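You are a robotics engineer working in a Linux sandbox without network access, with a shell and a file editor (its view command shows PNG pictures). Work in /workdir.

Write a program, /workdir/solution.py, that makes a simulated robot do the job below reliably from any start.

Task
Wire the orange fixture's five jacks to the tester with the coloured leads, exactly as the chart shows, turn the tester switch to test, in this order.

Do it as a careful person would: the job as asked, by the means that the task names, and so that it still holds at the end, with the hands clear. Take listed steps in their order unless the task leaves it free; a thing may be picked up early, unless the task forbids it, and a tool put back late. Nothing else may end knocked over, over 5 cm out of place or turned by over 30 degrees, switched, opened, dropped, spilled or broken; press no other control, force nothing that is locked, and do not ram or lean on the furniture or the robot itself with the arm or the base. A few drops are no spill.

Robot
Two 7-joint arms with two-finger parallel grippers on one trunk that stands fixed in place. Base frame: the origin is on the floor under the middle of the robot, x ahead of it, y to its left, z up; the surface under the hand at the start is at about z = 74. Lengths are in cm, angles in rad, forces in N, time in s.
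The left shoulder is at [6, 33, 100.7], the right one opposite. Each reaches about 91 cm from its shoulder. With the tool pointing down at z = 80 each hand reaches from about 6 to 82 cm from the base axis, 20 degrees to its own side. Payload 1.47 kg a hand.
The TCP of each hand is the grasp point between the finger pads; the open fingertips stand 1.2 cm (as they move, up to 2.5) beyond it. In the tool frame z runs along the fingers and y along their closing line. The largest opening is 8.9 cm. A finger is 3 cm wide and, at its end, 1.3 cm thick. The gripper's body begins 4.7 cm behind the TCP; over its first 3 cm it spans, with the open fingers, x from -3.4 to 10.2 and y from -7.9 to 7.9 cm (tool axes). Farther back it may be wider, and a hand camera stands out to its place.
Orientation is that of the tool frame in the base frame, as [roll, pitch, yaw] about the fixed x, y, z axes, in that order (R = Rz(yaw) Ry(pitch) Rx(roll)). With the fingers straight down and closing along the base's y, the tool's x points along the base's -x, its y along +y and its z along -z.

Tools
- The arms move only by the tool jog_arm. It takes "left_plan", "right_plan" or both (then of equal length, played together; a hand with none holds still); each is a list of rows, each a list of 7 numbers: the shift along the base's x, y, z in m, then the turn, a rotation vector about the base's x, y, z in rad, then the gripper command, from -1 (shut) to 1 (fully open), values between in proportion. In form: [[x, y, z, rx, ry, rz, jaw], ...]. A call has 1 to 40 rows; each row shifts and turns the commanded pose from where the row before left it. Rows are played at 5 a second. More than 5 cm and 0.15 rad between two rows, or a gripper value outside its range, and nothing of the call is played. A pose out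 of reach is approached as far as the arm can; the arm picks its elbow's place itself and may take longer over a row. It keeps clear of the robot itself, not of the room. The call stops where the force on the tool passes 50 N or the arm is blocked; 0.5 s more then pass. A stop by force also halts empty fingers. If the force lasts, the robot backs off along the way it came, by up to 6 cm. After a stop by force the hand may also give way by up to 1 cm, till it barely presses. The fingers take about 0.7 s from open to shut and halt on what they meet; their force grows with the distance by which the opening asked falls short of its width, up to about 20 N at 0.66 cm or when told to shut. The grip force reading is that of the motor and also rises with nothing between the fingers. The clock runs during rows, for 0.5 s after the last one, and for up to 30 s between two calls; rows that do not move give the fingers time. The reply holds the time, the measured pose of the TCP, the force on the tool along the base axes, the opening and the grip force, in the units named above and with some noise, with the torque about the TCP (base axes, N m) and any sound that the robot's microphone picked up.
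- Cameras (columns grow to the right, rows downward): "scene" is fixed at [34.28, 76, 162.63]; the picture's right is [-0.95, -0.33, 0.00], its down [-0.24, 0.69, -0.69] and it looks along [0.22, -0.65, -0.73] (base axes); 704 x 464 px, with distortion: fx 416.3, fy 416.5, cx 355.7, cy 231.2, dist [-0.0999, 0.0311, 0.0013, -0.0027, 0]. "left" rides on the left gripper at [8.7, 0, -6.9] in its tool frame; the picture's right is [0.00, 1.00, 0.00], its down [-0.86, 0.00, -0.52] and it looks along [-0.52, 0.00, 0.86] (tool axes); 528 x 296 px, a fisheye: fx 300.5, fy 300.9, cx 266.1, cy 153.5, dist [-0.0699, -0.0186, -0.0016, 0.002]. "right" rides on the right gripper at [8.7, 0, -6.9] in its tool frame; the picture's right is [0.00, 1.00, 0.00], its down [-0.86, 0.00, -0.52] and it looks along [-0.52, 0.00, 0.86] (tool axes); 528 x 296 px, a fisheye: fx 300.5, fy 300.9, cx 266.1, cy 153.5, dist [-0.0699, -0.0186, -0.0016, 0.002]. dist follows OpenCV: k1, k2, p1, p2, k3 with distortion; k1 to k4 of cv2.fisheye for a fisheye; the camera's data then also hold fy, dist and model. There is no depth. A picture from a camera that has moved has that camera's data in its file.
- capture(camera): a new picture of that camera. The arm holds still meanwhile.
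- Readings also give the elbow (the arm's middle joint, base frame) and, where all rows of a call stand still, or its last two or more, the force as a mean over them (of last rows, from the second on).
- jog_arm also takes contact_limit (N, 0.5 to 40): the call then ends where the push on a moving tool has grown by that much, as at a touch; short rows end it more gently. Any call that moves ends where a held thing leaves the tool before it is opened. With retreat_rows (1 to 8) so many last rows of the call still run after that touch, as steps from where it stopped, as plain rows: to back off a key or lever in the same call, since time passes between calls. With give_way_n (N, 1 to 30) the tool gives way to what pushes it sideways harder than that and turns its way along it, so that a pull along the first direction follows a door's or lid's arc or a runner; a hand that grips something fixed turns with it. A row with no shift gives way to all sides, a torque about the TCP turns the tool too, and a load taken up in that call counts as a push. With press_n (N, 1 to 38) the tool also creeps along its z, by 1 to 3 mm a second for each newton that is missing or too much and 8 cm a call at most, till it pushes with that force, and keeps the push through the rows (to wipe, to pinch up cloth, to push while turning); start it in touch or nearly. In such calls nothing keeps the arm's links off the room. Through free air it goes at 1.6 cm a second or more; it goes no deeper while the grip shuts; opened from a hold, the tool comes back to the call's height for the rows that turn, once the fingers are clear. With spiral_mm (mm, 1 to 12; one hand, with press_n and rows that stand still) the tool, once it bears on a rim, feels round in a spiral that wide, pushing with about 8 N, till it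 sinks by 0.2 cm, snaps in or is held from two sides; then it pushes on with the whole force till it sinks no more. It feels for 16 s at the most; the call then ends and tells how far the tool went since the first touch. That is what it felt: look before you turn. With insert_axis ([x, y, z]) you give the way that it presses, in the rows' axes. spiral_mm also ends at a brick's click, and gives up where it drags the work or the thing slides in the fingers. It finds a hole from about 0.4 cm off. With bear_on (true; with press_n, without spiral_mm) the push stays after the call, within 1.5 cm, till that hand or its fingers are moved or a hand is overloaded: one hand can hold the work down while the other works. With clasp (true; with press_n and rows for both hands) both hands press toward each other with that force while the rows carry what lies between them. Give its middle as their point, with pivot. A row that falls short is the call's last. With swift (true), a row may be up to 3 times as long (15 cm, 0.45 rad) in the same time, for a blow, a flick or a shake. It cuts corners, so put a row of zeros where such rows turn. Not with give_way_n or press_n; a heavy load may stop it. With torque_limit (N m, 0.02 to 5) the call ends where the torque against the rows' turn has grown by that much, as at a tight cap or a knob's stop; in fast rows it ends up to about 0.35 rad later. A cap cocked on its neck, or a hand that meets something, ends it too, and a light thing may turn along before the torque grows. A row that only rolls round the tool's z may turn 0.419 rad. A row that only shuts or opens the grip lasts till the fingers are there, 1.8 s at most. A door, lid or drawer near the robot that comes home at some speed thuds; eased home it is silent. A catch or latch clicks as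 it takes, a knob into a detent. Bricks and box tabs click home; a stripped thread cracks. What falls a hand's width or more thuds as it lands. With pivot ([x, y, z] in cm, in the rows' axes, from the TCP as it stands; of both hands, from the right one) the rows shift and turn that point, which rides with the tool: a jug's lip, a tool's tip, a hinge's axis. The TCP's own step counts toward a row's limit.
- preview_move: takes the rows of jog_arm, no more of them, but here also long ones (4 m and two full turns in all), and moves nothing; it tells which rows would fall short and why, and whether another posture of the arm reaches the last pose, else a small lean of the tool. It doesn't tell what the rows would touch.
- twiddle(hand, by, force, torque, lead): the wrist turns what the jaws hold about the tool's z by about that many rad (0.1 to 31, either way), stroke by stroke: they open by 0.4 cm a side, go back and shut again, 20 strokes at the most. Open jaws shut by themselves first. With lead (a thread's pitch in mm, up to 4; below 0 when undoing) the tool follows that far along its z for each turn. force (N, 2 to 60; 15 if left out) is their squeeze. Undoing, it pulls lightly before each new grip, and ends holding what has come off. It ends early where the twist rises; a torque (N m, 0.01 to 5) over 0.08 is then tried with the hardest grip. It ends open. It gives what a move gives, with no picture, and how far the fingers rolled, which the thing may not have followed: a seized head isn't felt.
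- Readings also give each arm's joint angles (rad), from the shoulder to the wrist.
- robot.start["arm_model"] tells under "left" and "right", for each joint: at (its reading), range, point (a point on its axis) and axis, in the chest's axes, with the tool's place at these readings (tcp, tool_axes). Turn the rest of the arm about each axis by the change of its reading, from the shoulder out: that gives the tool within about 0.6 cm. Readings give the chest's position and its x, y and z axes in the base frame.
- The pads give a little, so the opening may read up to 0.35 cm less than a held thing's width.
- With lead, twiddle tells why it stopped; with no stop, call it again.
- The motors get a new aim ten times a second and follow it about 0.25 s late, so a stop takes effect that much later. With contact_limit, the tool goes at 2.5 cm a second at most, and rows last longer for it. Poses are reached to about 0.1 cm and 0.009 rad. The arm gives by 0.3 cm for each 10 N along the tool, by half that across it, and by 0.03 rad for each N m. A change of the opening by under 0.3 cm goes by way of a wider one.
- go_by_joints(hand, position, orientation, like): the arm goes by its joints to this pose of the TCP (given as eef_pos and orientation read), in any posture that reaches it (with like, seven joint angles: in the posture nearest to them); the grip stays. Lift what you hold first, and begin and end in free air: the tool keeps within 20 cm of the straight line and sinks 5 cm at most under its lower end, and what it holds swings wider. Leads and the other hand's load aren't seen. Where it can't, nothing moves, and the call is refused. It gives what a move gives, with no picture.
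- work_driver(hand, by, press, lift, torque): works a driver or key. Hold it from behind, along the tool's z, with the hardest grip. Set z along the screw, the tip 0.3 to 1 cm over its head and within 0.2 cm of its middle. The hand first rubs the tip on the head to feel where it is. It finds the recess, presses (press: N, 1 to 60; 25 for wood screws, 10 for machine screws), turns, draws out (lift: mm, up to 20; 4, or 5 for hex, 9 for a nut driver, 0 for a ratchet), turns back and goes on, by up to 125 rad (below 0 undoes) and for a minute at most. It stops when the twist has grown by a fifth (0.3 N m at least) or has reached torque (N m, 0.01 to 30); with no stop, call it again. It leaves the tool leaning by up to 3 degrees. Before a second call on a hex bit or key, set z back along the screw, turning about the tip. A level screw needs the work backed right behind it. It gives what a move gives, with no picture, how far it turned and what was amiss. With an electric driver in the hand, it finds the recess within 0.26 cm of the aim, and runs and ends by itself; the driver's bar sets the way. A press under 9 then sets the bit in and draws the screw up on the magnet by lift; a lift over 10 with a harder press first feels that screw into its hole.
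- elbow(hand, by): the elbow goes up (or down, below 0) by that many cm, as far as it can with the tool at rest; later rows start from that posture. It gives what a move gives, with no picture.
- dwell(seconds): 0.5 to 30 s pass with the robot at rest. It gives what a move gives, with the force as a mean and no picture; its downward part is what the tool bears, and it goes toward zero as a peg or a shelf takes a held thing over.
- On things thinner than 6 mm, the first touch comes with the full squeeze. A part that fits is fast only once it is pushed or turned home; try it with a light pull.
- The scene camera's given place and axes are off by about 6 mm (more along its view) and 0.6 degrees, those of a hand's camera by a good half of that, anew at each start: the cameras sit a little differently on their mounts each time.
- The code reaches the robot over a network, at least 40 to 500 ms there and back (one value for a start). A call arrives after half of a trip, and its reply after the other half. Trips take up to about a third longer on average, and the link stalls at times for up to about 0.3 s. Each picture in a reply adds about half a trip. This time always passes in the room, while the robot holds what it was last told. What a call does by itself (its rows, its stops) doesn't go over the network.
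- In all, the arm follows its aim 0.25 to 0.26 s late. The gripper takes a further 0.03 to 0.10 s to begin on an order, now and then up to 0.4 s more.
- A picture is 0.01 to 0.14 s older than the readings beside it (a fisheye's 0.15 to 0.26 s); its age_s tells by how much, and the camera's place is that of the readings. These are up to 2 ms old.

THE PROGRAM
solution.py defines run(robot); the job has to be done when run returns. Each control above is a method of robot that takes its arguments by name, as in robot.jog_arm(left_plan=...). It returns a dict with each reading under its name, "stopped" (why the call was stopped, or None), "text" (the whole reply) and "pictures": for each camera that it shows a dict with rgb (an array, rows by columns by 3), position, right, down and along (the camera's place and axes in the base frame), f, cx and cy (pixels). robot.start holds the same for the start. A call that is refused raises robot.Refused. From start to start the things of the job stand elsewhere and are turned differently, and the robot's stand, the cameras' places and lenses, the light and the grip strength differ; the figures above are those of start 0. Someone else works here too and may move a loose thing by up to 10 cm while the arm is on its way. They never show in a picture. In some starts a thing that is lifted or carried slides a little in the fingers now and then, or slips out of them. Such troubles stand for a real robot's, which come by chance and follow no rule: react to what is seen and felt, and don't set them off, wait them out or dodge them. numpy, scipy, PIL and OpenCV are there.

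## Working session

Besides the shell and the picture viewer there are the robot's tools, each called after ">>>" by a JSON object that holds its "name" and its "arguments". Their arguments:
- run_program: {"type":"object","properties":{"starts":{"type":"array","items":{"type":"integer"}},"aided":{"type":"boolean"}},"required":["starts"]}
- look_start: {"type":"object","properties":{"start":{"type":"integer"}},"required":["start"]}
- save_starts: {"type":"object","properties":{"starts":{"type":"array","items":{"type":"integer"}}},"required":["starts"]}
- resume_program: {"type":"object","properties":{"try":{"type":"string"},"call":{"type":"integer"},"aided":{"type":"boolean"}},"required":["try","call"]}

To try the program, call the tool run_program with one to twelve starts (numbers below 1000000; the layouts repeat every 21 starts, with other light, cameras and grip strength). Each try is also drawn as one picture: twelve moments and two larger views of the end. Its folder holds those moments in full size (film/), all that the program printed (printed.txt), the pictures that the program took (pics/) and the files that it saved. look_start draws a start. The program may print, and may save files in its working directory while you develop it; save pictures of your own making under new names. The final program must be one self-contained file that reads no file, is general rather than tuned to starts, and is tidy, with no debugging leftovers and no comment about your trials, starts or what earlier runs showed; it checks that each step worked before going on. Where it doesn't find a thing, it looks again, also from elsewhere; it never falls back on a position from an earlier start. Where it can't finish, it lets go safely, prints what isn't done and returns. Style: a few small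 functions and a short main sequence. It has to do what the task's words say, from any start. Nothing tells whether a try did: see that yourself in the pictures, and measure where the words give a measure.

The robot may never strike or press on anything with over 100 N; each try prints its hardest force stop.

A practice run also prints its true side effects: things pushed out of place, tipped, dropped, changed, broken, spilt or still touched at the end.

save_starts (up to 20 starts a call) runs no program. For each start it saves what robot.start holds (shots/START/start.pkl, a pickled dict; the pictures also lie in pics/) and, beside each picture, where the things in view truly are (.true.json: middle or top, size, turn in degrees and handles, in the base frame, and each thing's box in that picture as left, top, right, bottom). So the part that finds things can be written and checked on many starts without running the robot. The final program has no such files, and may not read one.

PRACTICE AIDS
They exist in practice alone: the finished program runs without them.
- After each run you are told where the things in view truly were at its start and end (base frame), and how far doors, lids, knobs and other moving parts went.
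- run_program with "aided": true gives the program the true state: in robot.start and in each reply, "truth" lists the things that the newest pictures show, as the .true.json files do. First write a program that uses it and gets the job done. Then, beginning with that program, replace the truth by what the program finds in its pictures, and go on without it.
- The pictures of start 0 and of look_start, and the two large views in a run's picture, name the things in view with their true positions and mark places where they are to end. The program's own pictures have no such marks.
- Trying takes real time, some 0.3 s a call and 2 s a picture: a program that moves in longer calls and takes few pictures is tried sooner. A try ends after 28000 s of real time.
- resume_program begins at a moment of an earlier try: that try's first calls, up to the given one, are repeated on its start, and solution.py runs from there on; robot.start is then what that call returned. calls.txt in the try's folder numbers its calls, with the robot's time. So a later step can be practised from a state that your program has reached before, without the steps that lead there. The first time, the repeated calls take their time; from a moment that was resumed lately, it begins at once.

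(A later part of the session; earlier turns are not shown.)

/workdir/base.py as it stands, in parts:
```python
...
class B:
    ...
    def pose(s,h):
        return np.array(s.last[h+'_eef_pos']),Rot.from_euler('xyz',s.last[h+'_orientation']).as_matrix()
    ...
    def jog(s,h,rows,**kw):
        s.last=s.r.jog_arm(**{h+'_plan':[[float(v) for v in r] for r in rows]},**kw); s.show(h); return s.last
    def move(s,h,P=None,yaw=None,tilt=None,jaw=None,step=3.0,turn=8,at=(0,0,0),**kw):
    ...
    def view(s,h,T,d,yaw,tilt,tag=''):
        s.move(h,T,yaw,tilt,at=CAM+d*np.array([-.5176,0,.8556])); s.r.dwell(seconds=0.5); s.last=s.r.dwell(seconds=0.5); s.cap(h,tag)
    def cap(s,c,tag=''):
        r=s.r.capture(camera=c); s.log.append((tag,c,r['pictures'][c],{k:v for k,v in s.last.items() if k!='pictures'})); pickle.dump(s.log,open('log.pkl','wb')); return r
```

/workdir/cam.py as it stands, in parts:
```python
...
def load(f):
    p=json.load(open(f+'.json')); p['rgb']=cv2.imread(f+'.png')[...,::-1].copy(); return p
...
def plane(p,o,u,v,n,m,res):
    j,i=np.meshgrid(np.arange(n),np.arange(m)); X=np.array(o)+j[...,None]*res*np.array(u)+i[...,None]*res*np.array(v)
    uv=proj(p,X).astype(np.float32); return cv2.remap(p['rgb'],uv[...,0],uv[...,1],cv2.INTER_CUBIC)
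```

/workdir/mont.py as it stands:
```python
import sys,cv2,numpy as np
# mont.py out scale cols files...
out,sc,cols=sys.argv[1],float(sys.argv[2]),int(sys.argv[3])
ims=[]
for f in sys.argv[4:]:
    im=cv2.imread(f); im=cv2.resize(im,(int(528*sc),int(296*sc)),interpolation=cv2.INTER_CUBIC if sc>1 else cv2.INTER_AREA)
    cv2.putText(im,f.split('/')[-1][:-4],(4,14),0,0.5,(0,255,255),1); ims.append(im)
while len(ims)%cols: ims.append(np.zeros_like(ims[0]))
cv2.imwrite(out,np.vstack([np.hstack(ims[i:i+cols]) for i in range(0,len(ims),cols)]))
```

>>> {"name": "run_program", "arguments": {"starts": [0]}}

```text
start 0: the program ran to its end; ended at 56 s after 29 calls; force stops 0; side effects: none; picture: runs/005_start0/film.png
truly, at the start (base frame, cm): red test lead middle [59.2, 15.1, 74.4]; red plug middle [61.8, 40.7, 74.6], turned 0.0 degrees; red plug middle [52.1, -9.7, 74.6], turned 158.0 degrees; yellow test lead middle [45.5, 14.7, 74.3]; yellow plug middle [44.3, 40.5, 74.6], turned -178.0 degrees; yellow plug middle [46.6, -11.1, 74.6], turned -5.0 degrees; green test lead middle [59.7, 7.4, 74.2]; green plug middle [60.6, 33.1, 74.6], turned -1.0 degrees; green plug middle [61.4, -18.2, 74.6], turned -179.0 degrees; blue test lead middle [46.3, 4.8, 74.2]; blue plug middle [49.0, 30.2, 74.6], turned -10.0 degrees; blue plug middle [43.6, -20.1, 74.6], turned -171.0 degrees; white test lead middle [55.4, 3.8, 74.2]; white plug middle [55.6, 29.7, 74.6], turned -1.0 degrees; white plug middle [55.3, -22.1, 74.6], turned -1.0 degrees; tester switch middle [72.8, -7.0, 83.7], turned to 0.0 degrees (shut 0.0, open 90.0)
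truly, at the end (base frame, cm): red test lead middle [59.2, 15.1, 74.4]; red plug middle [61.8, 40.7, 74.6], turned 0.0 degrees; red plug middle [52.1, -9.7, 74.6], turned 158.0 degrees; yellow test lead middle [45.5, 14.7, 74.3]; yellow plug middle [44.3, 40.5, 74.6], turned -178.0 degrees; yellow plug middle [46.6, -11.1, 74.6], turned -5.0 degrees; green test lead middle [59.7, 7.4, 74.2]; green plug middle [60.6, 33.1, 74.6], turned -1.0 degrees; green plug middle [61.4, -18.2, 74.6], turned -179.0 degrees; blue test lead middle [46.3, 4.8, 74.2]; blue plug middle [49.0, 30.2, 74.6], turned -10.0 degrees; blue plug middle [43.6, -20.1, 74.6], turned -171.0 degrees; white test lead middle [55.4, 3.8, 74.2]; white plug middle [55.6, 29.7, 74.6], turned -1.0 degrees; white plug middle [55.3, -22.1, 74.6], turned -1.0 degrees; tester switch middle [72.8, -7.0, 83.7], turned to 0.0 degrees (shut 0.0, open 90.0)
truly, parts that move: tester switch turns from 0 (shut) to 90 (open) degrees: 0 at the start, 0 to 0 on the way, 0 at the end
.33 -0.46  2.22  0.25  0.63  1.24] 
 l 27.5 [53.01, 39.94, 78.91] [179.91   0.11  90.01] F [-0.6, -0.3, -0.3] w 3.56 0.0 q [ 0.31  0.34 -0.45  2.22  0.25  0.63  1.24] 
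 l 30.6 [53.01, 39.98, 76.47] [-179.91   -0.29   89.9 ] F [-0.9, 1.1, 0.8] w 3.56 0.0 q [ 0.29  0.4  -0.43  2.21  0.29  0.58  1.22] stopped in row 11 (left hand): the force on the tool changed by as much as was asked; the commanded pose now lies on the row's line, as far along as the tool got
PROBE 3.6 0 [52.92, 39.96, 76.48] [-0.02, 0.21, 0.35] 3.56
 l 34.4 [53.14, 40.08, 79.14] [-179.97  -44.69   90.01] F [-0.5, 0.1, 0.7] w 1.18 0.0 q [ 1.    0.66 -0.91  2.17 -0.4   0.71  2.07] 
 l 35.4 [53.09, 40.02, 79.12] [179.97 -44.92  89.9 ] F [0.0, -0.6, -0.5] w 1.18 0.1 q [ 1.    0.67 -0.91  2.17 -0.4   0.71  2.07] 
 l 38.2 [52.92, 39.92, 76.84] [179.97 -44.92  89.9 ] F [0.0, 0.0, 0.7] w 1.18 0.1 q [ 0.98  0.72 -0.88  2.17 -0.38  0.67  2.09] stopped in row 10 (left hand): the force on the tool changed by as much as was asked; the commanded pose now lies on the row's line, as far along as the tool got
PROBE 1.2 45 [52.92, 39.92, 76.84] [-0.45, -0.08, 0.2] 1.18
 l 41.5 [53.01, 40.0, 79.06] [-179.79  -45.32   89.78] F [-0.5, 0.2, 0.1] w 2.36 0.0 q [ 1.01  0.67 -0.91  2.17 -0.4   0.72  2.08] 
 l 42.5 [52.97, 40.08, 79.03] [-179.91  -44.86   89.9 ] F [0.2, 0.7, 0.0] w 2.36 0.1 q [ 1.01  0.67 -0.92  2.18 -0.4   0.71  2.07] 
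 l 45.1 [52.96, 40.07, 76.84] [-179.97  -44.86   89.9 ] F [0.0, -0.1, 0.0] w 2.36 0.0 q [ 0.98  0.72 -0.88  2.17 -0.38  0.67  2.09] stopped in row 9 (left hand): the force on the tool changed by as much as was asked; the commanded pose now lies on the row's line, as far along as the tool got
PROBE 2.4 45 [52.98, 39.98, 76.84] [0.26, 0.08, 0.2] 2.36
 l 48.5 [53.04, 39.99, 78.99] [-179.79  -20.17   90.07] F [0.8, 0.3, -0.3] w 1.14 0.1 q [ 0.67  0.41 -0.71  2.23 -0.15  0.6   1.7 ] 
 l 49.5 [53.09, 40.04, 79.11] [-179.79  -20.23   90.18] F [-0.3, -0.3, 0.6] w 1.14 0.0 q [ 0.67  0.41 -0.72  2.23 -0.15  0.6   1.7 ] 
 l 52.2 [52.99, 40.05, 76.88] [179.62 -19.94  89.9 ] F [0.8, -0.3, 0.9] w 1.14 0.4 q [ 0.64  0.46 -0.68  2.25 -0.12  0.52  1.69] stopped in row 10 (left hand): the force on the tool changed by as much as was asked; the commanded pose now lies on the row's line, as far along as the tool got
PROBE 1.2 20 [53.06, 40.19, 76.88] [-0.03, -0.04, 0.29] 1.14
 l 55.2 [52.96, 39.77, 81.91] [180.02 -19.71  89.78] F [-0.1, -0.3, 0.8] w 1.14 0.0 q [ 0.71  0.33 -0.75  2.23 -0.2   0.67  1.71]
```

```bash
cd /workdir; grep PROBE runs/005_start0/printed.txt
```

```text
PROBE 1.2 0 [53.03, 39.95, 76.54] [0.12, 0.06, 0.22] 1.26
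PROBE 2.4 0 [52.94, 40.14, 76.53] [-0.13, -0.02, 0.18] 2.36
PROBE 3.6 0 [52.92, 39.96, 76.48] [-0.02, 0.21, 0.35] 3.56
PROBE 1.2 45 [52.92, 39.92, 76.84] [-0.45, -0.08, 0.2] 1.18
PROBE 2.4 45 [52.98, 39.98, 76.84] [0.26, 0.08, 0.2] 2.36
PROBE 1.2 20 [53.06, 40.19, 76.88] [-0.03, -0.04, 0.29] 1.14
```

```bash
cd /workdir; cat > e4.py <<'E'
C=np.array([-1.5,0,2.52])
def pick(b,h,centre,yaw,t,back):
    d=np.array([np.cos(np.radians(yaw)),np.sin(np.radians(yaw)),0]); front=np.array(centre)+1.2*d
    G=front-back*d; G[2]=74.06
    b.move(h,G+[0,0,6],yaw,t,jaw=2.6/4.44-1,at=C)
    b.move(h,G+[0,0,1.5],at=C); b.cap(h,'above')
    b.move(h,G,at=C,step=0.4,contact_limit=4); b.cap(h,'down')
    P,R=b.pose(h); tip=R.T@(front+1.4*d-P); ax=R.T@d
    b.move(h,jaw=-1); b.cap(h,'shut')
    b.move(h,G+[0,0,10],at=C); b.cap(h,'lift')
    print('tip',tip,ax)
    return tip
def run(robot):
    b=B(robot)
    b.move('right',[45,-25,100],90,0)
    b.move('left',[48,25,100],0,0)
    tip=pick(b,'left',[55.6,29.7,74.6],90,45,2.35)
    J=np.array([67.15,12.62,78.3])+[-0.09,0.01,0]
    b.move('left',J+[-6,5,8],145,-45,at=tip); b.cap('left','pre')
    b.move('left',J+[0,0,2],at=tip)
    b.move('left',J+[0,0,0.4],at=tip,step=0.5); b.cap('left','pre2'); b.cap('scene','pre2')
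    b.view('right',J,22,60,55,'obs')
    b.move('left',J+[0,0,0.4],at=tip,step=0.5)
    b.move('left',J+[0,0,-1.6],at=tip,step=0.2,contact_limit=4); b.last=robot.dwell(seconds=0.5); P,R=b.pose('left'); print('TIP',P+R@tip-J,b.last['left_mean force']); b.cap('left','in'); b.cap('right','in')
    r=b.jog('left',[[0,0,0,0,0,0,-1]]*5,press_n=15,spiral_mm=4,insert_axis=[0,0,-1]); print(r['text'][:600]); P,R=b.pose('left'); print('TIP',P+R@tip-J); b.cap('left','in'); b.cap('right','in')
    b.move('left',jaw=2.6/4.44-1)
    P,R=b.pose('left'); b.move('left',P-R[:,2]*6); b.cap('left','out'); b.cap('right','out')
    b.move('left',[50,30,95],120,0)
    b.move('right',[50,-15,95],0,15)
    tip=pick(b,'right',[55.3,-22.1,74.6],-90,15,3.15)
    T=np.array([67.55,-7.05,77.82])+[0.02,0.11,0]
    b.move('right',T+[-5,0,3],0,15,at=tip); b.cap('right','pre')
    b.move('right',T+[-0.5,0,0],at=tip,step=1); b.move('right',T+[-0.5,0,0],at=tip); b.cap('right','pre')
    b.move('right',T+[1.6,0,0],at=tip,step=0.2,contact_limit=4); b.last=robot.dwell(seconds=0.5); P,R=b.pose('right'); print('TIP',P+R@tip-T,b.last['right_mean force'])
    r=b.jog('right',[[0,0,0,0,0,0,-1]]*5,press_n=15,spiral_mm=4,insert_axis=[1,0,0]); print(r['text'][:600]); P,R=b.pose('right'); print('TIP',P+R@tip-T); b.cap('right','in')
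    b.move('right',jaw=2.6/4.44-1)
    P,R=b.pose('right'); b.move('right',P-R[:,2]*8-[4,0,0]); b.cap('right','out'); b.cap('scene','out')
E
cat base.py e4.py > solution.py
```

```text
(no output)
```

>>> {"name": "run_program", "arguments": {"starts": [0]}}

```text
start 0: the program ran to its end; ended at 102 s after 57 calls; force stops 0; side effects: none; picture: runs/006_start0/film.png
truly, at the start (base frame, cm): red test lead middle [59.2, 15.1, 74.4]; red plug middle [61.8, 40.7, 74.6], turned 0.0 degrees; red plug middle [52.1, -9.7, 74.6], turned 158.0 degrees; yellow test lead middle [45.5, 14.7, 74.3]; yellow plug middle [44.3, 40.5, 74.6], turned -178.0 degrees; yellow plug middle [46.6, -11.1, 74.6], turned -5.0 degrees; green test lead middle [59.7, 7.4, 74.2]; green plug middle [60.6, 33.1, 74.6], turned -1.0 degrees; green plug middle [61.4, -18.2, 74.6], turned -179.0 degrees; blue test lead middle [46.3, 4.8, 74.2]; blue plug middle [49.0, 30.2, 74.6], turned -10.0 degrees; blue plug middle [43.6, -20.1, 74.6], turned -171.0 degrees; white test lead middle [55.4, 3.8, 74.2]; white plug middle [55.6, 29.7, 74.6], turned -1.0 degrees; white plug middle [55.3, -22.1, 74.6], turned -1.0 degrees; tester switch middle [72.8, -7.0, 83.7], turned to 0.0 degrees (shut 0.0, open 90.0)
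truly, at the end (base frame, cm): red test lead middle [59.3, 15.1, 74.4]; red plug middle [61.8, 40.7, 74.6], turned 0.0 degrees; red plug middle [52.1, -9.4, 74.6], turned 164.0 degrees; yellow test lead middle [45.5, 14.7, 74.3]; yellow plug middle [44.3, 40.5, 74.6], turned -178.0 degrees; yellow plug middle [46.6, -11.1, 74.6], turned -5.0 degrees; green test lead middle [59.7, 7.4, 74.2]; green plug middle [60.6, 33.2, 74.6], turned 0.0 degrees; green plug middle [61.4, -18.2, 74.6], turned -179.0 degrees; blue test lead middle [46.3, 4.8, 74.2]; blue plug middle [49.0, 30.2, 74.6], turned -10.0 degrees; blue plug middle [43.6, -20.1, 74.6], turned -171.0 degrees; white test lead middle [60.2, -0.2, 77.3]; white plug middle [67.1, 12.6, 79.4], turned -34.0 degrees; white plug middle [65.1, -7.3, 74.7], turned -54.0 degrees; tester switch middle [72.8, -7.0, 83.7], turned to 0.0 degrees (shut 0.0, open 90.0)
truly, parts that move: tester switch turns from 0 (shut) to 90 (open) degrees: 0 at the start, 0 to 0 on the way, 0 at the end
6] w 2.59 0.1 q [ 0.15 -0.06 -0.08  2.16 -0.01  1.05  2.17] 
 r 57.2 [50.04, -15.08, 95.21] [-180.02  -15.13    0.  ] F [0.1, -0.7, -0.1] w 8.85 0.1 q [ 1.59 -0.27 -1.11  2.27 -0.51  0.81  0.78] 
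 r 60.4 [55.54, -20.89, 82.6] [179.91 -14.95 -90.3 ] F [-0.2, 0.5, -0.4] w 2.59 0.1 q [ 1.25  0.65 -1.03  1.97  0.38  0.92  1.63] 
 r 61.6 [55.16, -21.0, 78.44] [179.91 -15.01 -89.61] F [0.5, -0.7, -0.4] w 2.59 0.1 q [ 1.2   0.71 -0.95  2.    0.43  0.83  1.6 ] 
 r 63.7 [55.25, -20.94, 76.85] [-179.97  -14.9   -90.13] F [0.5, 0.5, -0.8] w 2.59 0.0 q [ 1.18  0.74 -0.92  2.    0.46  0.8   1.6 ] 
 r 65.1 [55.25, -20.94, 76.86] [-179.97  -14.9   -90.13] F [0.8, -1.0, 0.0] w 1.23 19.9 q [ 1.18  0.74 -0.92  2.    0.46  0.8   1.6 ] 
 r 67.2 [55.28, -21.04, 86.93] [-179.91  -14.9   -90.13] F [0.4, 0.4, 0.5] w 1.23 20.6 q [ 1.32  0.58 -1.11  1.95  0.31  1.    1.65] 
tip [ 3.06 -0.06  3.14] [ 0.97 -0.    0.26]
 r 70.8 [58.64, -6.91, 83.09] [-179.79  -15.3     0.  ] F [-0.5, -0.3, 0.0] w 1.23 19.5 q [ 1.01  0.49 -0.56  1.98  0.24  0.52  0.35] 
 r 73.3 [63.33, -6.93, 80.06] [179.91 -14.9    0.23] F [0.1, -0.2, 0.4] w 1.23 20.2 q [ 0.9   0.67 -0.5   1.78  0.33  0.55  0.26] 
 r 74.3 [63.34, -6.97, 80.06] [179.91 -14.9    0.29] F [-0.6, -0.6, -0.5] w 1.23 20.2 q [ 0.9   0.67 -0.5   1.78  0.33  0.55  0.26] 
 r 77.8 [65.45, -7.02, 79.87] [179.91 -14.9   -0.23] F [-0.2, -0.7, 0.2] w 1.23 20.1 q [ 0.85  0.72 -0.48  1.69  0.34  0.58  0.25] 
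TIP [ 1.64 -0.04 -0.17] [0.25, -0.13, -0.29]
 r 96.5 [65.49, -6.97, 79.81] [179.39 -14.67   0.17] F [-6.4, -2.2, 2.3] w 1.23 19.9 q [ 0.84  0.73 -0.47  1.68  0.31  0.59  0.27] 
time: 96.5
left_eef_pos: [50.3, 29.92, 95.03]
left_orientation: [-3.137, -0.003, 2.095]
left_wrist_force: [-0.7, 0.2, -0.4]
left_mean force: [0.01, -0.03, -0.08]
left_torque: [-0.01, 0.0, -0.02]
left_width: 2.59
left_grip_force: 0.1
left_joint angles: [0.154, -0.061, -0.084, 2.159, -0.005, 1.051, 2.168]
left_elbow: [9.44, 33.03, 129.99]
right_eef_pos: [65.49, -6.97, 79.81]
right_orientation: [3.131, -0.256, 0.003]
right_wrist_force: [-6.4, -2.2, 2.3]
right_mean force: [-8.03, 0.38, 1.32]
right_torque: [-0.04, 0.07, -0.03]
right_width: 1.23
right_grip_force: 19.9
right_joint angles: [0.836, 0.7
TIP [ 1.67  0.   -0.28]
 r 98.9 [65.49, -6.9, 79.74] [-179.79  -15.18   -0.17] F [-5.4, 0.6, 0.6] w 2.69 0.8 q [ 0.83  0.72 -0.46  1.69  0.32  0.56  0.26] 
 r 100.6 [60.01, -7.13, 87.63] [179.79 -15.41  -0.11] F [0.1, 0.6, 0.6] w 2.64 0.1 q [ 1.01  0.44 -0.58  1.9   0.17  0.64  0.38]
```

```bash
cd /workdir; grep -E '^ l|TIP|tip|spiral|felt' runs/006_start0/printed.txt | cut -c1-260| tail -22; python3 mont.py v/m.png 0.9 4 $(ls runs/006_start0/pics/*.png | grep -v 000_)
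```

```text
 l 8.5 [47.99, 25.11, 100.07] [-180.02    0.29    0.23] F [-0.9, 0.6, 0.2] w 8.86 0.1 q [ 0.52 -0.17 -0.32  2.11 -0.05  1.19  0.24] 
 l 12.7 [55.52, 27.97, 82.74] [-179.91  -45.38   89.78] F [-0.3, -1.0, 0.5] w 2.57 0.1 q [ 0.53  0.52 -0.16  1.88 -0.7   1.2   2.37] 
 l 14.6 [55.55, 27.63, 78.57] [179.91 -44.98  90.01] F [-0.4, -0.1, -0.1] w 2.57 0.0 q [ 0.53  0.6  -0.16  1.87 -0.7   1.13  2.42] 
 l 16.9 [55.79, 27.95, 76.85] [179.91 -44.98  90.13] F [-0.9, -0.5, 2.4] w 2.57 0.2 q [ 0.53  0.65 -0.16  1.86 -0.71  1.1   2.43] 
 l 18.8 [55.68, 27.91, 76.86] [-179.97  -45.09   89.95] F [-1.2, -0.4, 3.8] w 1.25 20.1 q [ 0.53  0.64 -0.16  1.86 -0.71  1.1   2.43] 
 l 21.0 [55.87, 27.87, 87.06] [179.91 -45.03  90.13] F [0.3, 0.0, -0.5] w 1.25 19.6 q [ 0.55  0.45 -0.17  1.85 -0.68  1.27  2.3 ] 
tip [ 1.49 -0.19  4.67] [0.71 0.   0.71]
 l 25.1 [59.23, 18.99, 90.43] [-179.91   44.92  144.9 ] F [0.9, 0.0, 0.3] w 1.25 20.2 q [0.15 0.12 0.14 2.28 1.6  0.21 1.3 ] 
 l 27.1 [65.32, 14.04, 84.93] [179.62  45.21 144.9 ] F [1.1, 0.0, 0.3] w 1.25 20.0 q [0.22 0.45 0.16 1.97 1.82 0.13 1.09] 
 l 28.8 [65.21, 14.16, 82.83] [-179.79   44.92  144.79] F [0.4, 0.6, 0.3] w 1.25 20.0 q [0.22 0.49 0.14 1.95 1.9  0.15 1.  ] 
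 l 37.3 [65.37, 14.04, 83.02] [179.68  45.21 145.02] F [-0.2, 0.8, 0.1] w 1.25 19.8 q [0.23 0.49 0.14 1.94 1.93 0.14 0.98] 
 l 39.0 [65.45, 14.14, 82.56] [-179.68   44.92  144.9 ] F [0.5, 0.6, 1.3] w 1.25 19.9 q [0.22 0.5  0.14 1.94 1.9  0.15 1.  ] stopped in row 5 (left hand): the force on the tool changed by as much as was asked; the commanded pose now lies on the row's line, as 
TIP [ 0.11  0.04 -0.09] [0.19, 0.17, 0.04]
 l 47.1 [65.18, 13.97, 80.91] [-179.74   48.99  144.79] F [0.4, -0.9, -0.5] w 1.25 20.0 q [0.27 0.52 0.05 1.95 2.2  0.26 0.71] stopped in row 5 (left hand): it sank and bears again, or is held from two sides; the commanded pose is now the measured one
TIP [ 0.08 -0.3  -1.57]
 l 49.0 [65.25, 14.05, 80.92] [-179.62   44.86  145.42] F [0.8, -0.2, 0.7] w 2.59 0.1 q [0.24 0.53 0.12 1.92 2.01 0.16 0.89] 
 l 50.2 [61.68, 16.34, 85.14] [179.68  45.32 145.02] F [-0.2, 0.0, 0.0] w 2.59 0.0 q [0.2  0.33 0.14 2.11 1.94 0.17 0.96] 
 l 54.1 [50.3, 29.94, 95.0] [-179.74   -0.17  120.03] F [0.5, 0.3, 0.6] w 2.59 0.1 q [ 0.15 -0.06 -0.08  2.16 -0.01  1.05  2.17] 
tip [ 3.06 -0.06  3.14] [ 0.97 -0.    0.26]
TIP [ 1.64 -0.04 -0.17] [0.25, -0.13, -0.29]
TIP [ 1.67  0.   -0.28]
```

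View /workdir/v/m.png

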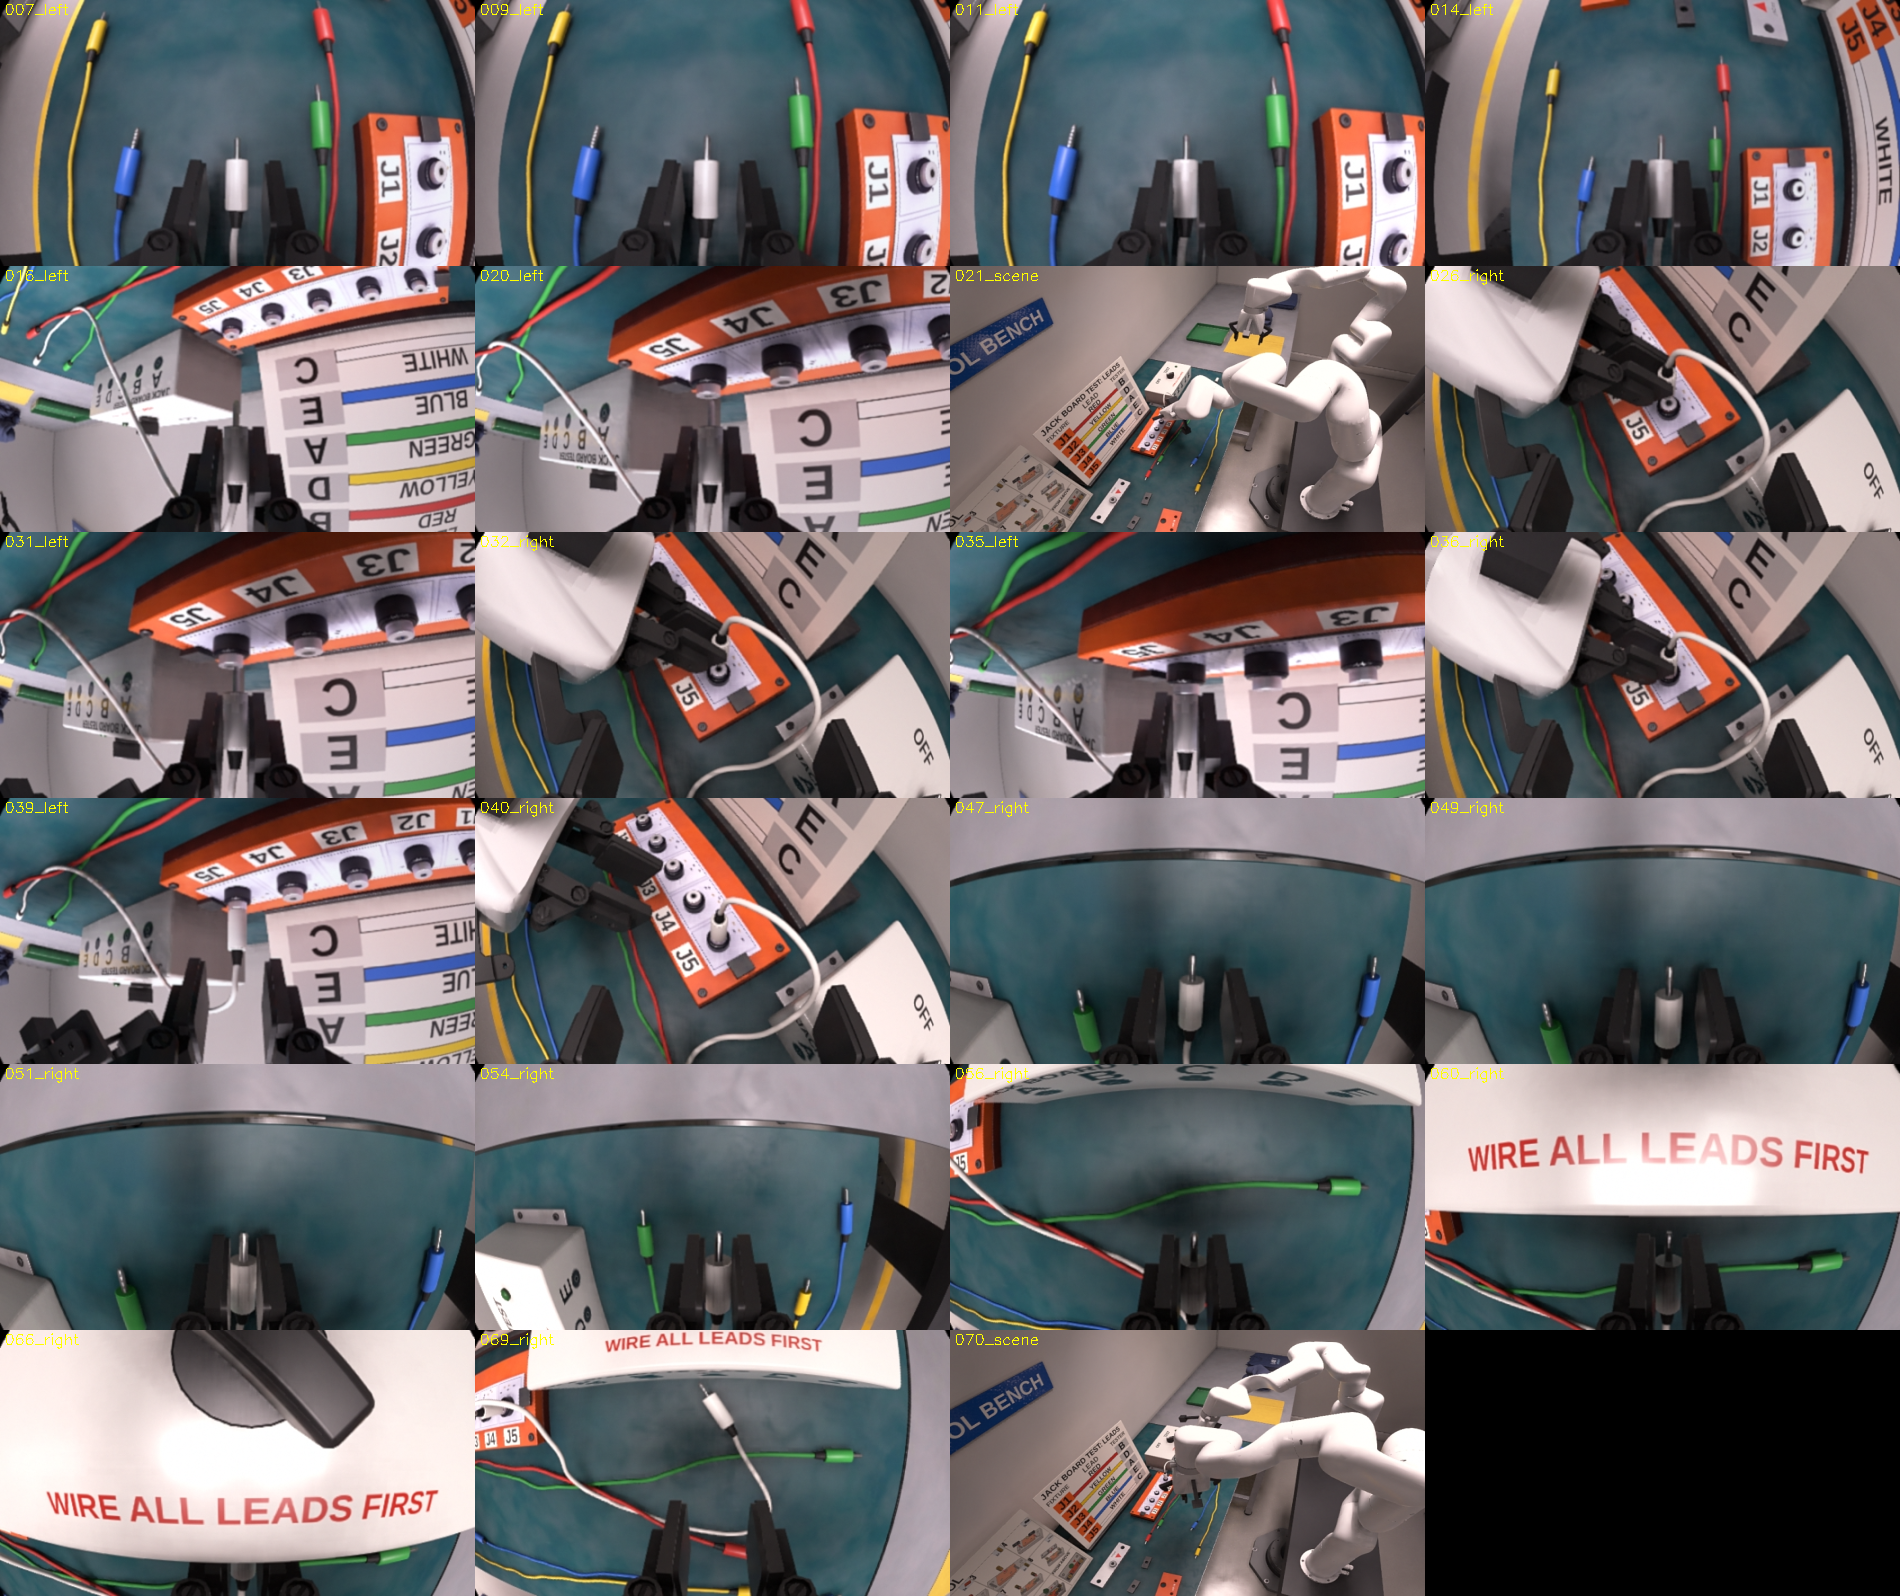

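```bash
cd /workdir; sed -n 10,20p runs/006_start0/calls.txt; cat > e5.py <<'E'
def run(robot):
    b=B(robot); b.ang['left']=[145,-45]; b.jaw['left']=-1; h='left'
    tip=np.array([1.49,0,4.67]); J=np.array([67.15,12.62,78.3])+[-0.09,0.01,0]
    def T():
        P,R=b.pose(h); return P+R@tip-J
    b.show=lambda *a,**k:None
    for i in range(4):
        b.move(h,J+[0,0,0.5],at=tip); print('hold',T(),np.degrees(b.last['left_orientation']))
    for i in range(3):
        b.jog(h,[[0,0,0,0,0,0,-1]]); print('zero',T())
    for d in (0.0005,0.0005,0.0005,-0.0005,-0.0005,-0.0005,0.002,-0.002,0.005,-0.005):
        b.jog(h,[[d,0,0,0,0,0,-1]]); print('dx',d,T())
    for d in (0.002,-0.002,0.01,-0.01,0.002,-0.002):
        b.jog(h,[[0,0,d,0,0,0,-1]]); print('dz',d,T())
    for o in ([0,0],[.06,0],[-.06,0],[0,.06],[0,-.06],[-.12,0],[.12,0],[0,.12],[0,-.12]):
        for i in range(4):
            e=np.r_[o,0.25]-T()
            if np.abs(e[:2]).max()<0.02 and abs(e[2])<0.15: break
            b.jog(h,[[*e/100,0,0,0,-1]])
        s=T(); r=b.jog(h,[[0,0,-0.002,0,0,0,-1]]*5,contact_limit=3); print('try',o,i,s,T(),r['left_wrist_force'],np.degrees(b.last['left_orientation']))
        b.jog(h,[[0,0,(0.3-T()[2])/100,0,0,0,-1]])
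E
cat base.py e5.py > solution.py
```

```text
10 21.0 s jog_arm
11 21.3 s capture
12 25.1 s jog_arm
13 25.4 s capture
14 27.1 s jog_arm
15 28.8 s jog_arm
16 29.1 s capture
17 29.5 s capture
18 33.2 s jog_arm
19 34.5 s dwell
20 35.8 s dwell
```

>>> {"name": "resume_program", "arguments": {"try": "006_start0", "call": 15}}

```text
start 0: the program ran to its end; ended at 112 s after 76 calls; force stops 0; side effects: white lead a is still touched; picture: runs/007_start0/film.png
truly, at the start (base frame, cm): red test lead middle [59.2, 15.1, 74.4]; red plug middle [61.8, 40.7, 74.6], turned 0.0 degrees; red plug middle [52.1, -9.7, 74.6], turned 158.0 degrees; yellow test lead middle [45.5, 14.7, 74.3]; yellow plug middle [44.3, 40.5, 74.6], turned -178.0 degrees; yellow plug middle [46.6, -11.1, 74.6], turned -5.0 degrees; green test lead middle [59.7, 7.4, 74.2]; green plug middle [60.6, 33.1, 74.6], turned -1.0 degrees; green plug middle [61.4, -18.2, 74.6], turned -179.0 degrees; blue test lead middle [46.3, 4.8, 74.2]; blue plug middle [49.0, 30.2, 74.6], turned -10.0 degrees; blue plug middle [43.6, -20.1, 74.6], turned -171.0 degrees; white test lead middle [55.4, 3.8, 74.2]; white plug middle [55.6, 29.7, 74.6], turned -1.0 degrees; white plug middle [55.3, -22.1, 74.6], turned -1.0 degrees; tester switch middle [72.8, -7.0, 83.7], turned to 0.0 degrees (shut 0.0, open 90.0)
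truly, at the end (base frame, cm): red test lead middle [59.2, 15.1, 74.4]; red plug middle [61.8, 40.7, 74.6], turned 0.0 degrees; red plug middle [52.1, -9.6, 74.6], turned 159.0 degrees; yellow test lead middle [45.5, 14.7, 74.3]; yellow plug middle [44.3, 40.5, 74.6], turned -178.0 degrees; yellow plug middle [46.6, -11.1, 74.6], turned -5.0 degrees; green test lead middle [59.7, 7.4, 74.2]; green plug middle [60.6, 33.1, 74.6], turned -1.0 degrees; green plug middle [61.4, -18.2, 74.6], turned -179.0 degrees; blue test lead middle [46.3, 4.8, 74.2]; blue plug middle [49.0, 30.2, 74.6], turned -10.0 degrees; blue plug middle [43.6, -20.1, 74.6], turned -171.0 degrees; white test lead middle [60.6, 0.5, 77.9]; white plug middle [67.0, 12.5, 81.1], turned -29.0 degrees; white plug middle [55.3, -20.4, 74.6], turned -1.0 degrees; tester switch middle [72.8, -7.0, 83.7], turned to 0.0 degrees (shut 0.0, open 90.0)
truly, parts that move: tester switch turns from 0 (shut) to 90 (open) degrees: 0 at the start, 0 to 0 on the way, 0 at the end
hold [ 0.06 -0.04  0.51] [-179.91   45.09  144.79]
hold [0.07 0.02 0.49] [179.97  45.09 145.3 ]
hold [-0.11 -0.05  0.57] [-179.34   44.81  145.3 ]
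hold [ 0.01 -0.05  0.51] [179.28  44.92 144.73]
zero [ 0.05 -0.05  0.52]
zero [ 0.05 -0.05  0.52]
zero [ 0.05 -0.05  0.52]
dx 0.0005 [ 0.05 -0.05  0.52]
dx 0.0005 [0.14 0.   0.55]
dx 0.0005 [ 0.25 -0.08  0.54]
dx -0.0005 [0.14 0.   0.54]
dx -0.0005 [ 0.04 -0.03  0.51]
dx -0.0005 [-0.07  0.03  0.51]
dx 0.002 [ 0.15 -0.02  0.51]
dx -0.002 [0.02 0.07 0.52]
dx 0.005 [ 0.47 -0.01  0.51]
dx -0.005 [0.   0.03 0.49]
dz 0.002 [0.01 0.03 0.66]
dz -0.002 [0.02 0.04 0.51]
dz 0.01 [-0.08  0.13  1.39]
dz -0.01 [0.04 0.11 0.49]
dz 0.002 [0.08 0.03 0.67]
dz -0.002 [-0.04  0.11  0.48]
try [0, 0] 3 [-0.01 -0.02  0.3 ] [ 0.11 -0.05 -0.5 ] [-0.2, -1.5, 0.6] [179.68  45.32 144.79]
try [0.06, 0] 3 [ 0.06 -0.    0.33] [ 0.07 -0.03 -0.5 ] [0.2, 0.4, 0.6] [179.28  44.92 144.5 ]
try [-0.06, 0] 3 [-0.01 -0.05  0.24] [ 0.05 -0.02 -0.52] [-0.4, 0.1, 0.2] [179.28  44.92 144.5 ]
try [0, 0.06] 3 [-0.01 -0.01  0.24] [ 0.02 -0.01 -0.54] [-0.3, -1.2, 0.7] [179.11  45.09 144.5 ]
try [0, -0.06] 3 [0.03 0.02 0.23] [ 0.01 -0.08 -0.24] [0.0, 0.5, 0.1] [179.74  44.81 144.9 ]
try [-0.12, 0] 3 [-0.1   0.02  0.25] [-0.02  0.   -0.58] [0.0, -0.6, -1.2] [179.51  44.98 144.9 ]
try [0.12, 0] 3 [ 0.2  -0.06  0.26] [ 0.2  -0.08 -0.16] [-1.0, -0.1, 1.0] [179.51  45.09 144.79]
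try [0, 0.12] 3 [-0.08  0.04  0.3 ] [-0.15  0.12 -0.28] [0.0, -0.7, -0.3] [179.62  45.09 144.79]
try [0, -0.12] 3 [-0.13 -0.13  0.15] [-0.13 -0.05 -0.21] [1.3, 0.0, 0.6] [179.51  44.98 144.79]
```

```bash
cd /workdir
cat > e6.py <<'E'
def run(robot):
    b=B(robot)
    b.move('right',[40,-30,105])
    b.move('left',[48,15,100],-90,0,jaw=2.0/4.44-1)
    P,R=b.pose('left'); T=P+[0,0,6]
    b.move('right',[48,-20,110],90,40)
    b.view('right',T,30,90,95,'back')
    b.move('left',None,0,0); b.cap('right','side')
    b.move('left',None,90,0); b.cap('right','front')
E
cat base.py e6.py > solution.py
```

```text
(no output)
```

>>> {"name": "run_program", "arguments": {"starts": [1]}}

```text
start 1: the program ran to its end; ended at 21 s after 11 calls; force stops 0; side effects: none; picture: runs/008_start1/film.png
truly, at the start (base frame, cm): red test lead middle [61.4, 16.9, 74.4]; red plug middle [61.6, 42.8, 74.6], turned 0.0 degrees; red plug middle [57.5, -8.3, 74.6], turned 161.0 degrees; yellow test lead middle [49.4, 6.7, 74.2]; yellow plug middle [52.3, 31.8, 74.6], turned -8.0 degrees; yellow plug middle [45.3, -17.4, 74.6], turned -164.0 degrees; green test lead middle [60.5, 4.7, 74.2]; green plug middle [59.1, 30.6, 74.6], turned -151.0 degrees; green plug middle [62.5, -21.1, 74.6], turned 3.0 degrees; blue test lead middle [46.6, 11.6, 74.3]; blue plug middle [46.7, 37.2, 74.6], turned -178.0 degrees; blue plug middle [50.9, -13.1, 74.6], turned 23.0 degrees; white test lead middle [56.1, 8.2, 74.2]; white plug middle [56.1, 34.1, 74.6], turned -1.0 degrees; white plug middle [56.1, -17.7, 74.6], turned 0.0 degrees; tester switch middle [72.8, -7.0, 83.7], turned to 0.0 degrees (shut 0.0, open 90.0)
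truly, at the end (base frame, cm): red test lead middle [61.4, 16.9, 74.4]; red plug middle [61.6, 42.8, 74.6], turned 0.0 degrees; red plug middle [57.5, -8.3, 74.6], turned 161.0 degrees; yellow test lead middle [49.4, 6.7, 74.2]; yellow plug middle [52.3, 31.8, 74.6], turned -8.0 degrees; yellow plug middle [45.3, -17.4, 74.6], turned -164.0 degrees; green test lead middle [60.5, 4.7, 74.2]; green plug middle [59.1, 30.6, 74.6], turned -151.0 degrees; green plug middle [62.5, -21.1, 74.6], turned 3.0 degrees; blue test lead middle [46.6, 11.6, 74.3]; blue plug middle [46.7, 37.2, 74.6], turned -178.0 degrees; blue plug middle [50.9, -13.1, 74.6], turned 23.0 degrees; white test lead middle [56.1, 8.2, 74.2]; white plug middle [56.1, 34.1, 74.6], turned -1.0 degrees; white plug middle [56.1, -17.7, 74.6], turned 0.0 degrees; tester switch middle [72.8, -7.0, 83.7], turned to 0.0 degrees (shut 0.0, open 90.0)
truly, parts that move: tester switch turns from 0 (shut) to 90 (open) degrees: 0 at the start, 0 to 0 on the way, 0 at the end
 r 2.1 [39.95, -30.09, 104.97] [ 179.91   -0.11 -179.91] F [0.4, 0.0, 1.4] w 8.86 0.1 q [ 1.07 -0.69 -0.72  2.23 -0.43  1.48 -2.62] 
 l 5.2 [48.11, 14.89, 100.0] [179.91   0.11 -90.01] F [0.3, 0.4, -0.2] w 1.94 0.0 q [ 0.58 -0.06 -0.17  2.01 -0.01  1.19 -1.16] 
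 r 8.5 [48.09, -19.83, 110.07] [-179.62  -40.11   89.61] F [0.2, 0.5, 0.5] w 8.86 0.0 q [ 1.   -0.34 -0.89  2.03  0.45  1.27 -1.56] 
 r 10.7 [47.92, -4.56, 111.09] [  0.52 -85.03 -90.41] F [0.5, 0.5, -1.2] w 8.86 0.1 q [ 1.74 -0.46 -1.48  2.27  1.45  1.14 -2.28] 
 l 16.7 [48.0, 14.93, 100.03] [-180.02   -0.29    0.63] F [0.2, -0.5, -0.4] w 1.94 0.1 q [ 0.51 -0.07 -0.1   2.02 -0.01  1.18  0.42] 
 l 20.2 [47.96, 15.02, 100.05] [-179.79    0.4    89.9 ] F [0.8, -0.6, 0.7] w 1.94 0.0 q [ 0.44 -0.06 -0.04  2.02  0.01  1.19  1.97]
```

```bash
cd /workdir; python3 -c "
import pickle
from cam import *
L=pickle.load(open('runs/008_start1/log.pkl','rb'))
o=[]
for t,h,p,r in L:
    P=np.array(r['left_eef_pos']); im=plane(p,P+[-14,0,22],[1,0,0],[0,0,-1],560,540,0.05)
    im=(255*(im/255.)**0.6).astype(np.uint8)
    im[::40,::4]=(255,0,0); im[::4,::40]=(255,0,0); im[440]=(0,255,0); im[:,280]=(0,255,0); o.append(im)
cv2.imwrite('v/m.png',np.hstack(o)[...,::-1])
"
```

```text
(no output)
```

View /workdir/v/m.png

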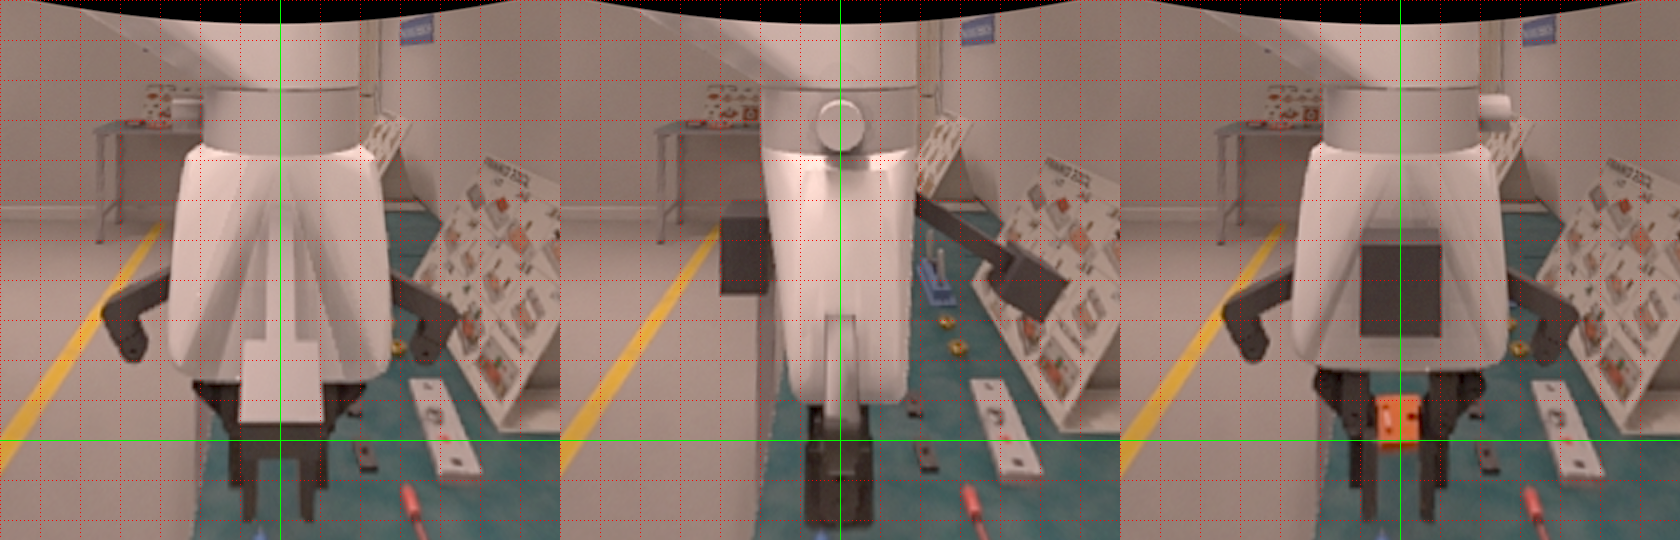

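```bash
cd /workdir; cat > e7.py <<'E'
def run(robot):
    b=B(robot); b.show=lambda *a,**k:None
    b.move('left',[40,30,105])
    b.move('right',[48,-12,100],0,0,jaw=2.0/4.44-1)
    b.move('right',[55,-12,85],-90,0)
    for z in (75.0,76,77.5,79.5,80.5,81.5,82.2):
        b.move('right',[56,-12,z+2.52])
        r=b.move('right',[67,-12,z+2.52],step=0.5,contact_limit=2.5); print('side',z,67.65-r['right_eef_pos'][0],r['right_width'],bool(r['stopped']))
    b.move('right',[56,-12,90])
    b.move('right',[72.8,-13,90],0,0)
    r=b.move('right',[72.8,-13,83],step=0.5,contact_limit=2.5); print('top',r['right_eef_pos'][2]-2.52)
    b.move('right',[62,-7,95],0,31)
    b.view('right',[72.8,-7,83],18,0,31,'K')
    b.view('right',[72.8,-7,83],18,-45,20,'K')
    b.view('right',[72.8,-7,83],20,-90,0,'K')
E
cat base.py e7.py > solution.py
```

```text
(no output)
```

>>> {"name": "run_program", "arguments": {"starts": [2]}}

```text
start 2: the program ran to its end; ended at 69 s after 33 calls; force stops 0; side effects: none; picture: runs/009_start2/film.png
truly, at the start (base frame, cm): red test lead middle [52.6, 5.8, 74.2]; red plug middle [52.6, 31.7, 74.6], turned -177.0 degrees; red plug middle [52.6, -20.1, 74.6], turned -2.0 degrees; yellow test lead middle [46.5, 14.9, 74.3]; yellow plug middle [45.2, 40.6, 74.6], turned 2.0 degrees; yellow plug middle [46.8, -10.8, 74.6], turned -178.0 degrees; green test lead middle [59.8, 11.7, 74.2]; green plug middle [59.3, 37.6, 74.6], turned 1.0 degrees; green plug middle [60.4, -14.2, 74.6], turned -178.0 degrees; blue test lead middle [45.9, 6.8, 74.2]; blue plug middle [47.2, 32.4, 74.6], turned 2.0 degrees; blue plug middle [44.5, -19.0, 74.6], turned -4.0 degrees; white test lead middle [56.1, 8.2, 74.2]; white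 plug middle [56.1, 34.1, 74.6], turned -1.0 degrees; white plug middle [56.1, -17.7, 74.6], turned 0.0 degrees; tester switch middle [72.8, -7.0, 83.7], turned to 0.0 degrees (shut 0.0, open 90.0)
truly, at the end (base frame, cm): red test lead middle [52.6, 5.8, 74.2]; red plug middle [52.6, 31.7, 74.6], turned -177.0 degrees; red plug middle [52.6, -20.1, 74.6], turned -2.0 degrees; yellow test lead middle [46.5, 14.9, 74.3]; yellow plug middle [45.2, 40.6, 74.6], turned 2.0 degrees; yellow plug middle [46.8, -10.8, 74.6], turned -178.0 degrees; green test lead middle [59.8, 11.7, 74.2]; green plug middle [59.4, 37.6, 74.6], turned -179.0 degrees; green plug middle [60.5, -14.2, 74.6], turned 1.0 degrees; blue test lead middle [45.9, 6.8, 74.2]; blue plug middle [47.2, 32.4, 74.6], turned 2.0 degrees; blue plug middle [44.5, -19.0, 74.6], turned -4.0 degrees; white test lead middle [56.1, 8.2, 74.2]; white plug middle [56.1, 34.1, 74.6], turned -1.0 degrees; white plug middle [56.1, -17.7, 74.6], turned 0.0 degrees; tester switch middle [72.8, -7.0, 83.7], turned to 0.0 degrees (shut 0.0, open 90.0)
truly, parts that move: tester switch turns from 0 (shut) to 90 (open) degrees: 0 at the start, 0 to 0 on the way, 0 at the end
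side 75.0 9.630000000000003 2.04 True
side 76 5.080000000000005 2.01 True
side 77.5 5.090000000000003 2.05 True
side 79.5 2.6400000000000006 1.99 True
side 80.5 2.5900000000000034 2.03 True
side 81.5 2.3500000000000085 2.03 True
side 82.2 2.230000000000004 1.99 True
top 82.5
```

```bash
cd /workdir; cat > e7.py <<'E'
def run(robot):
    b=B(robot); b.show=lambda *a,**k:None
    b.move('left',[40,30,105])
    b.move('right',[48,-12,100],0,0,jaw=2.0/4.44-1)
    b.move('right',[55,-3,85],-90,0)
    for z,t in ((74.7,0),(75.2,0),(75.6,0),(78.5,0),(74.7,20),(74.7,35)):
        C=[-1.5,0,2.52]
        b.move('right',[54,-3,z],-90,t,at=C)
        r=b.move('right',[67,-3,z],step=0.5,contact_limit=2.5,at=C); print('side',z,t,67.75-r['right_eef_pos'][0],r['right_width'],bool(r['stopped']))
    b.move('right',[54,-3,90])
E
cat base.py e7.py > solution.py;  python3 mont.py v/m.png 1.2 3 $(ls runs/009_start2/pics/*.png | grep -v 000_)
```

```text
(no output)
```

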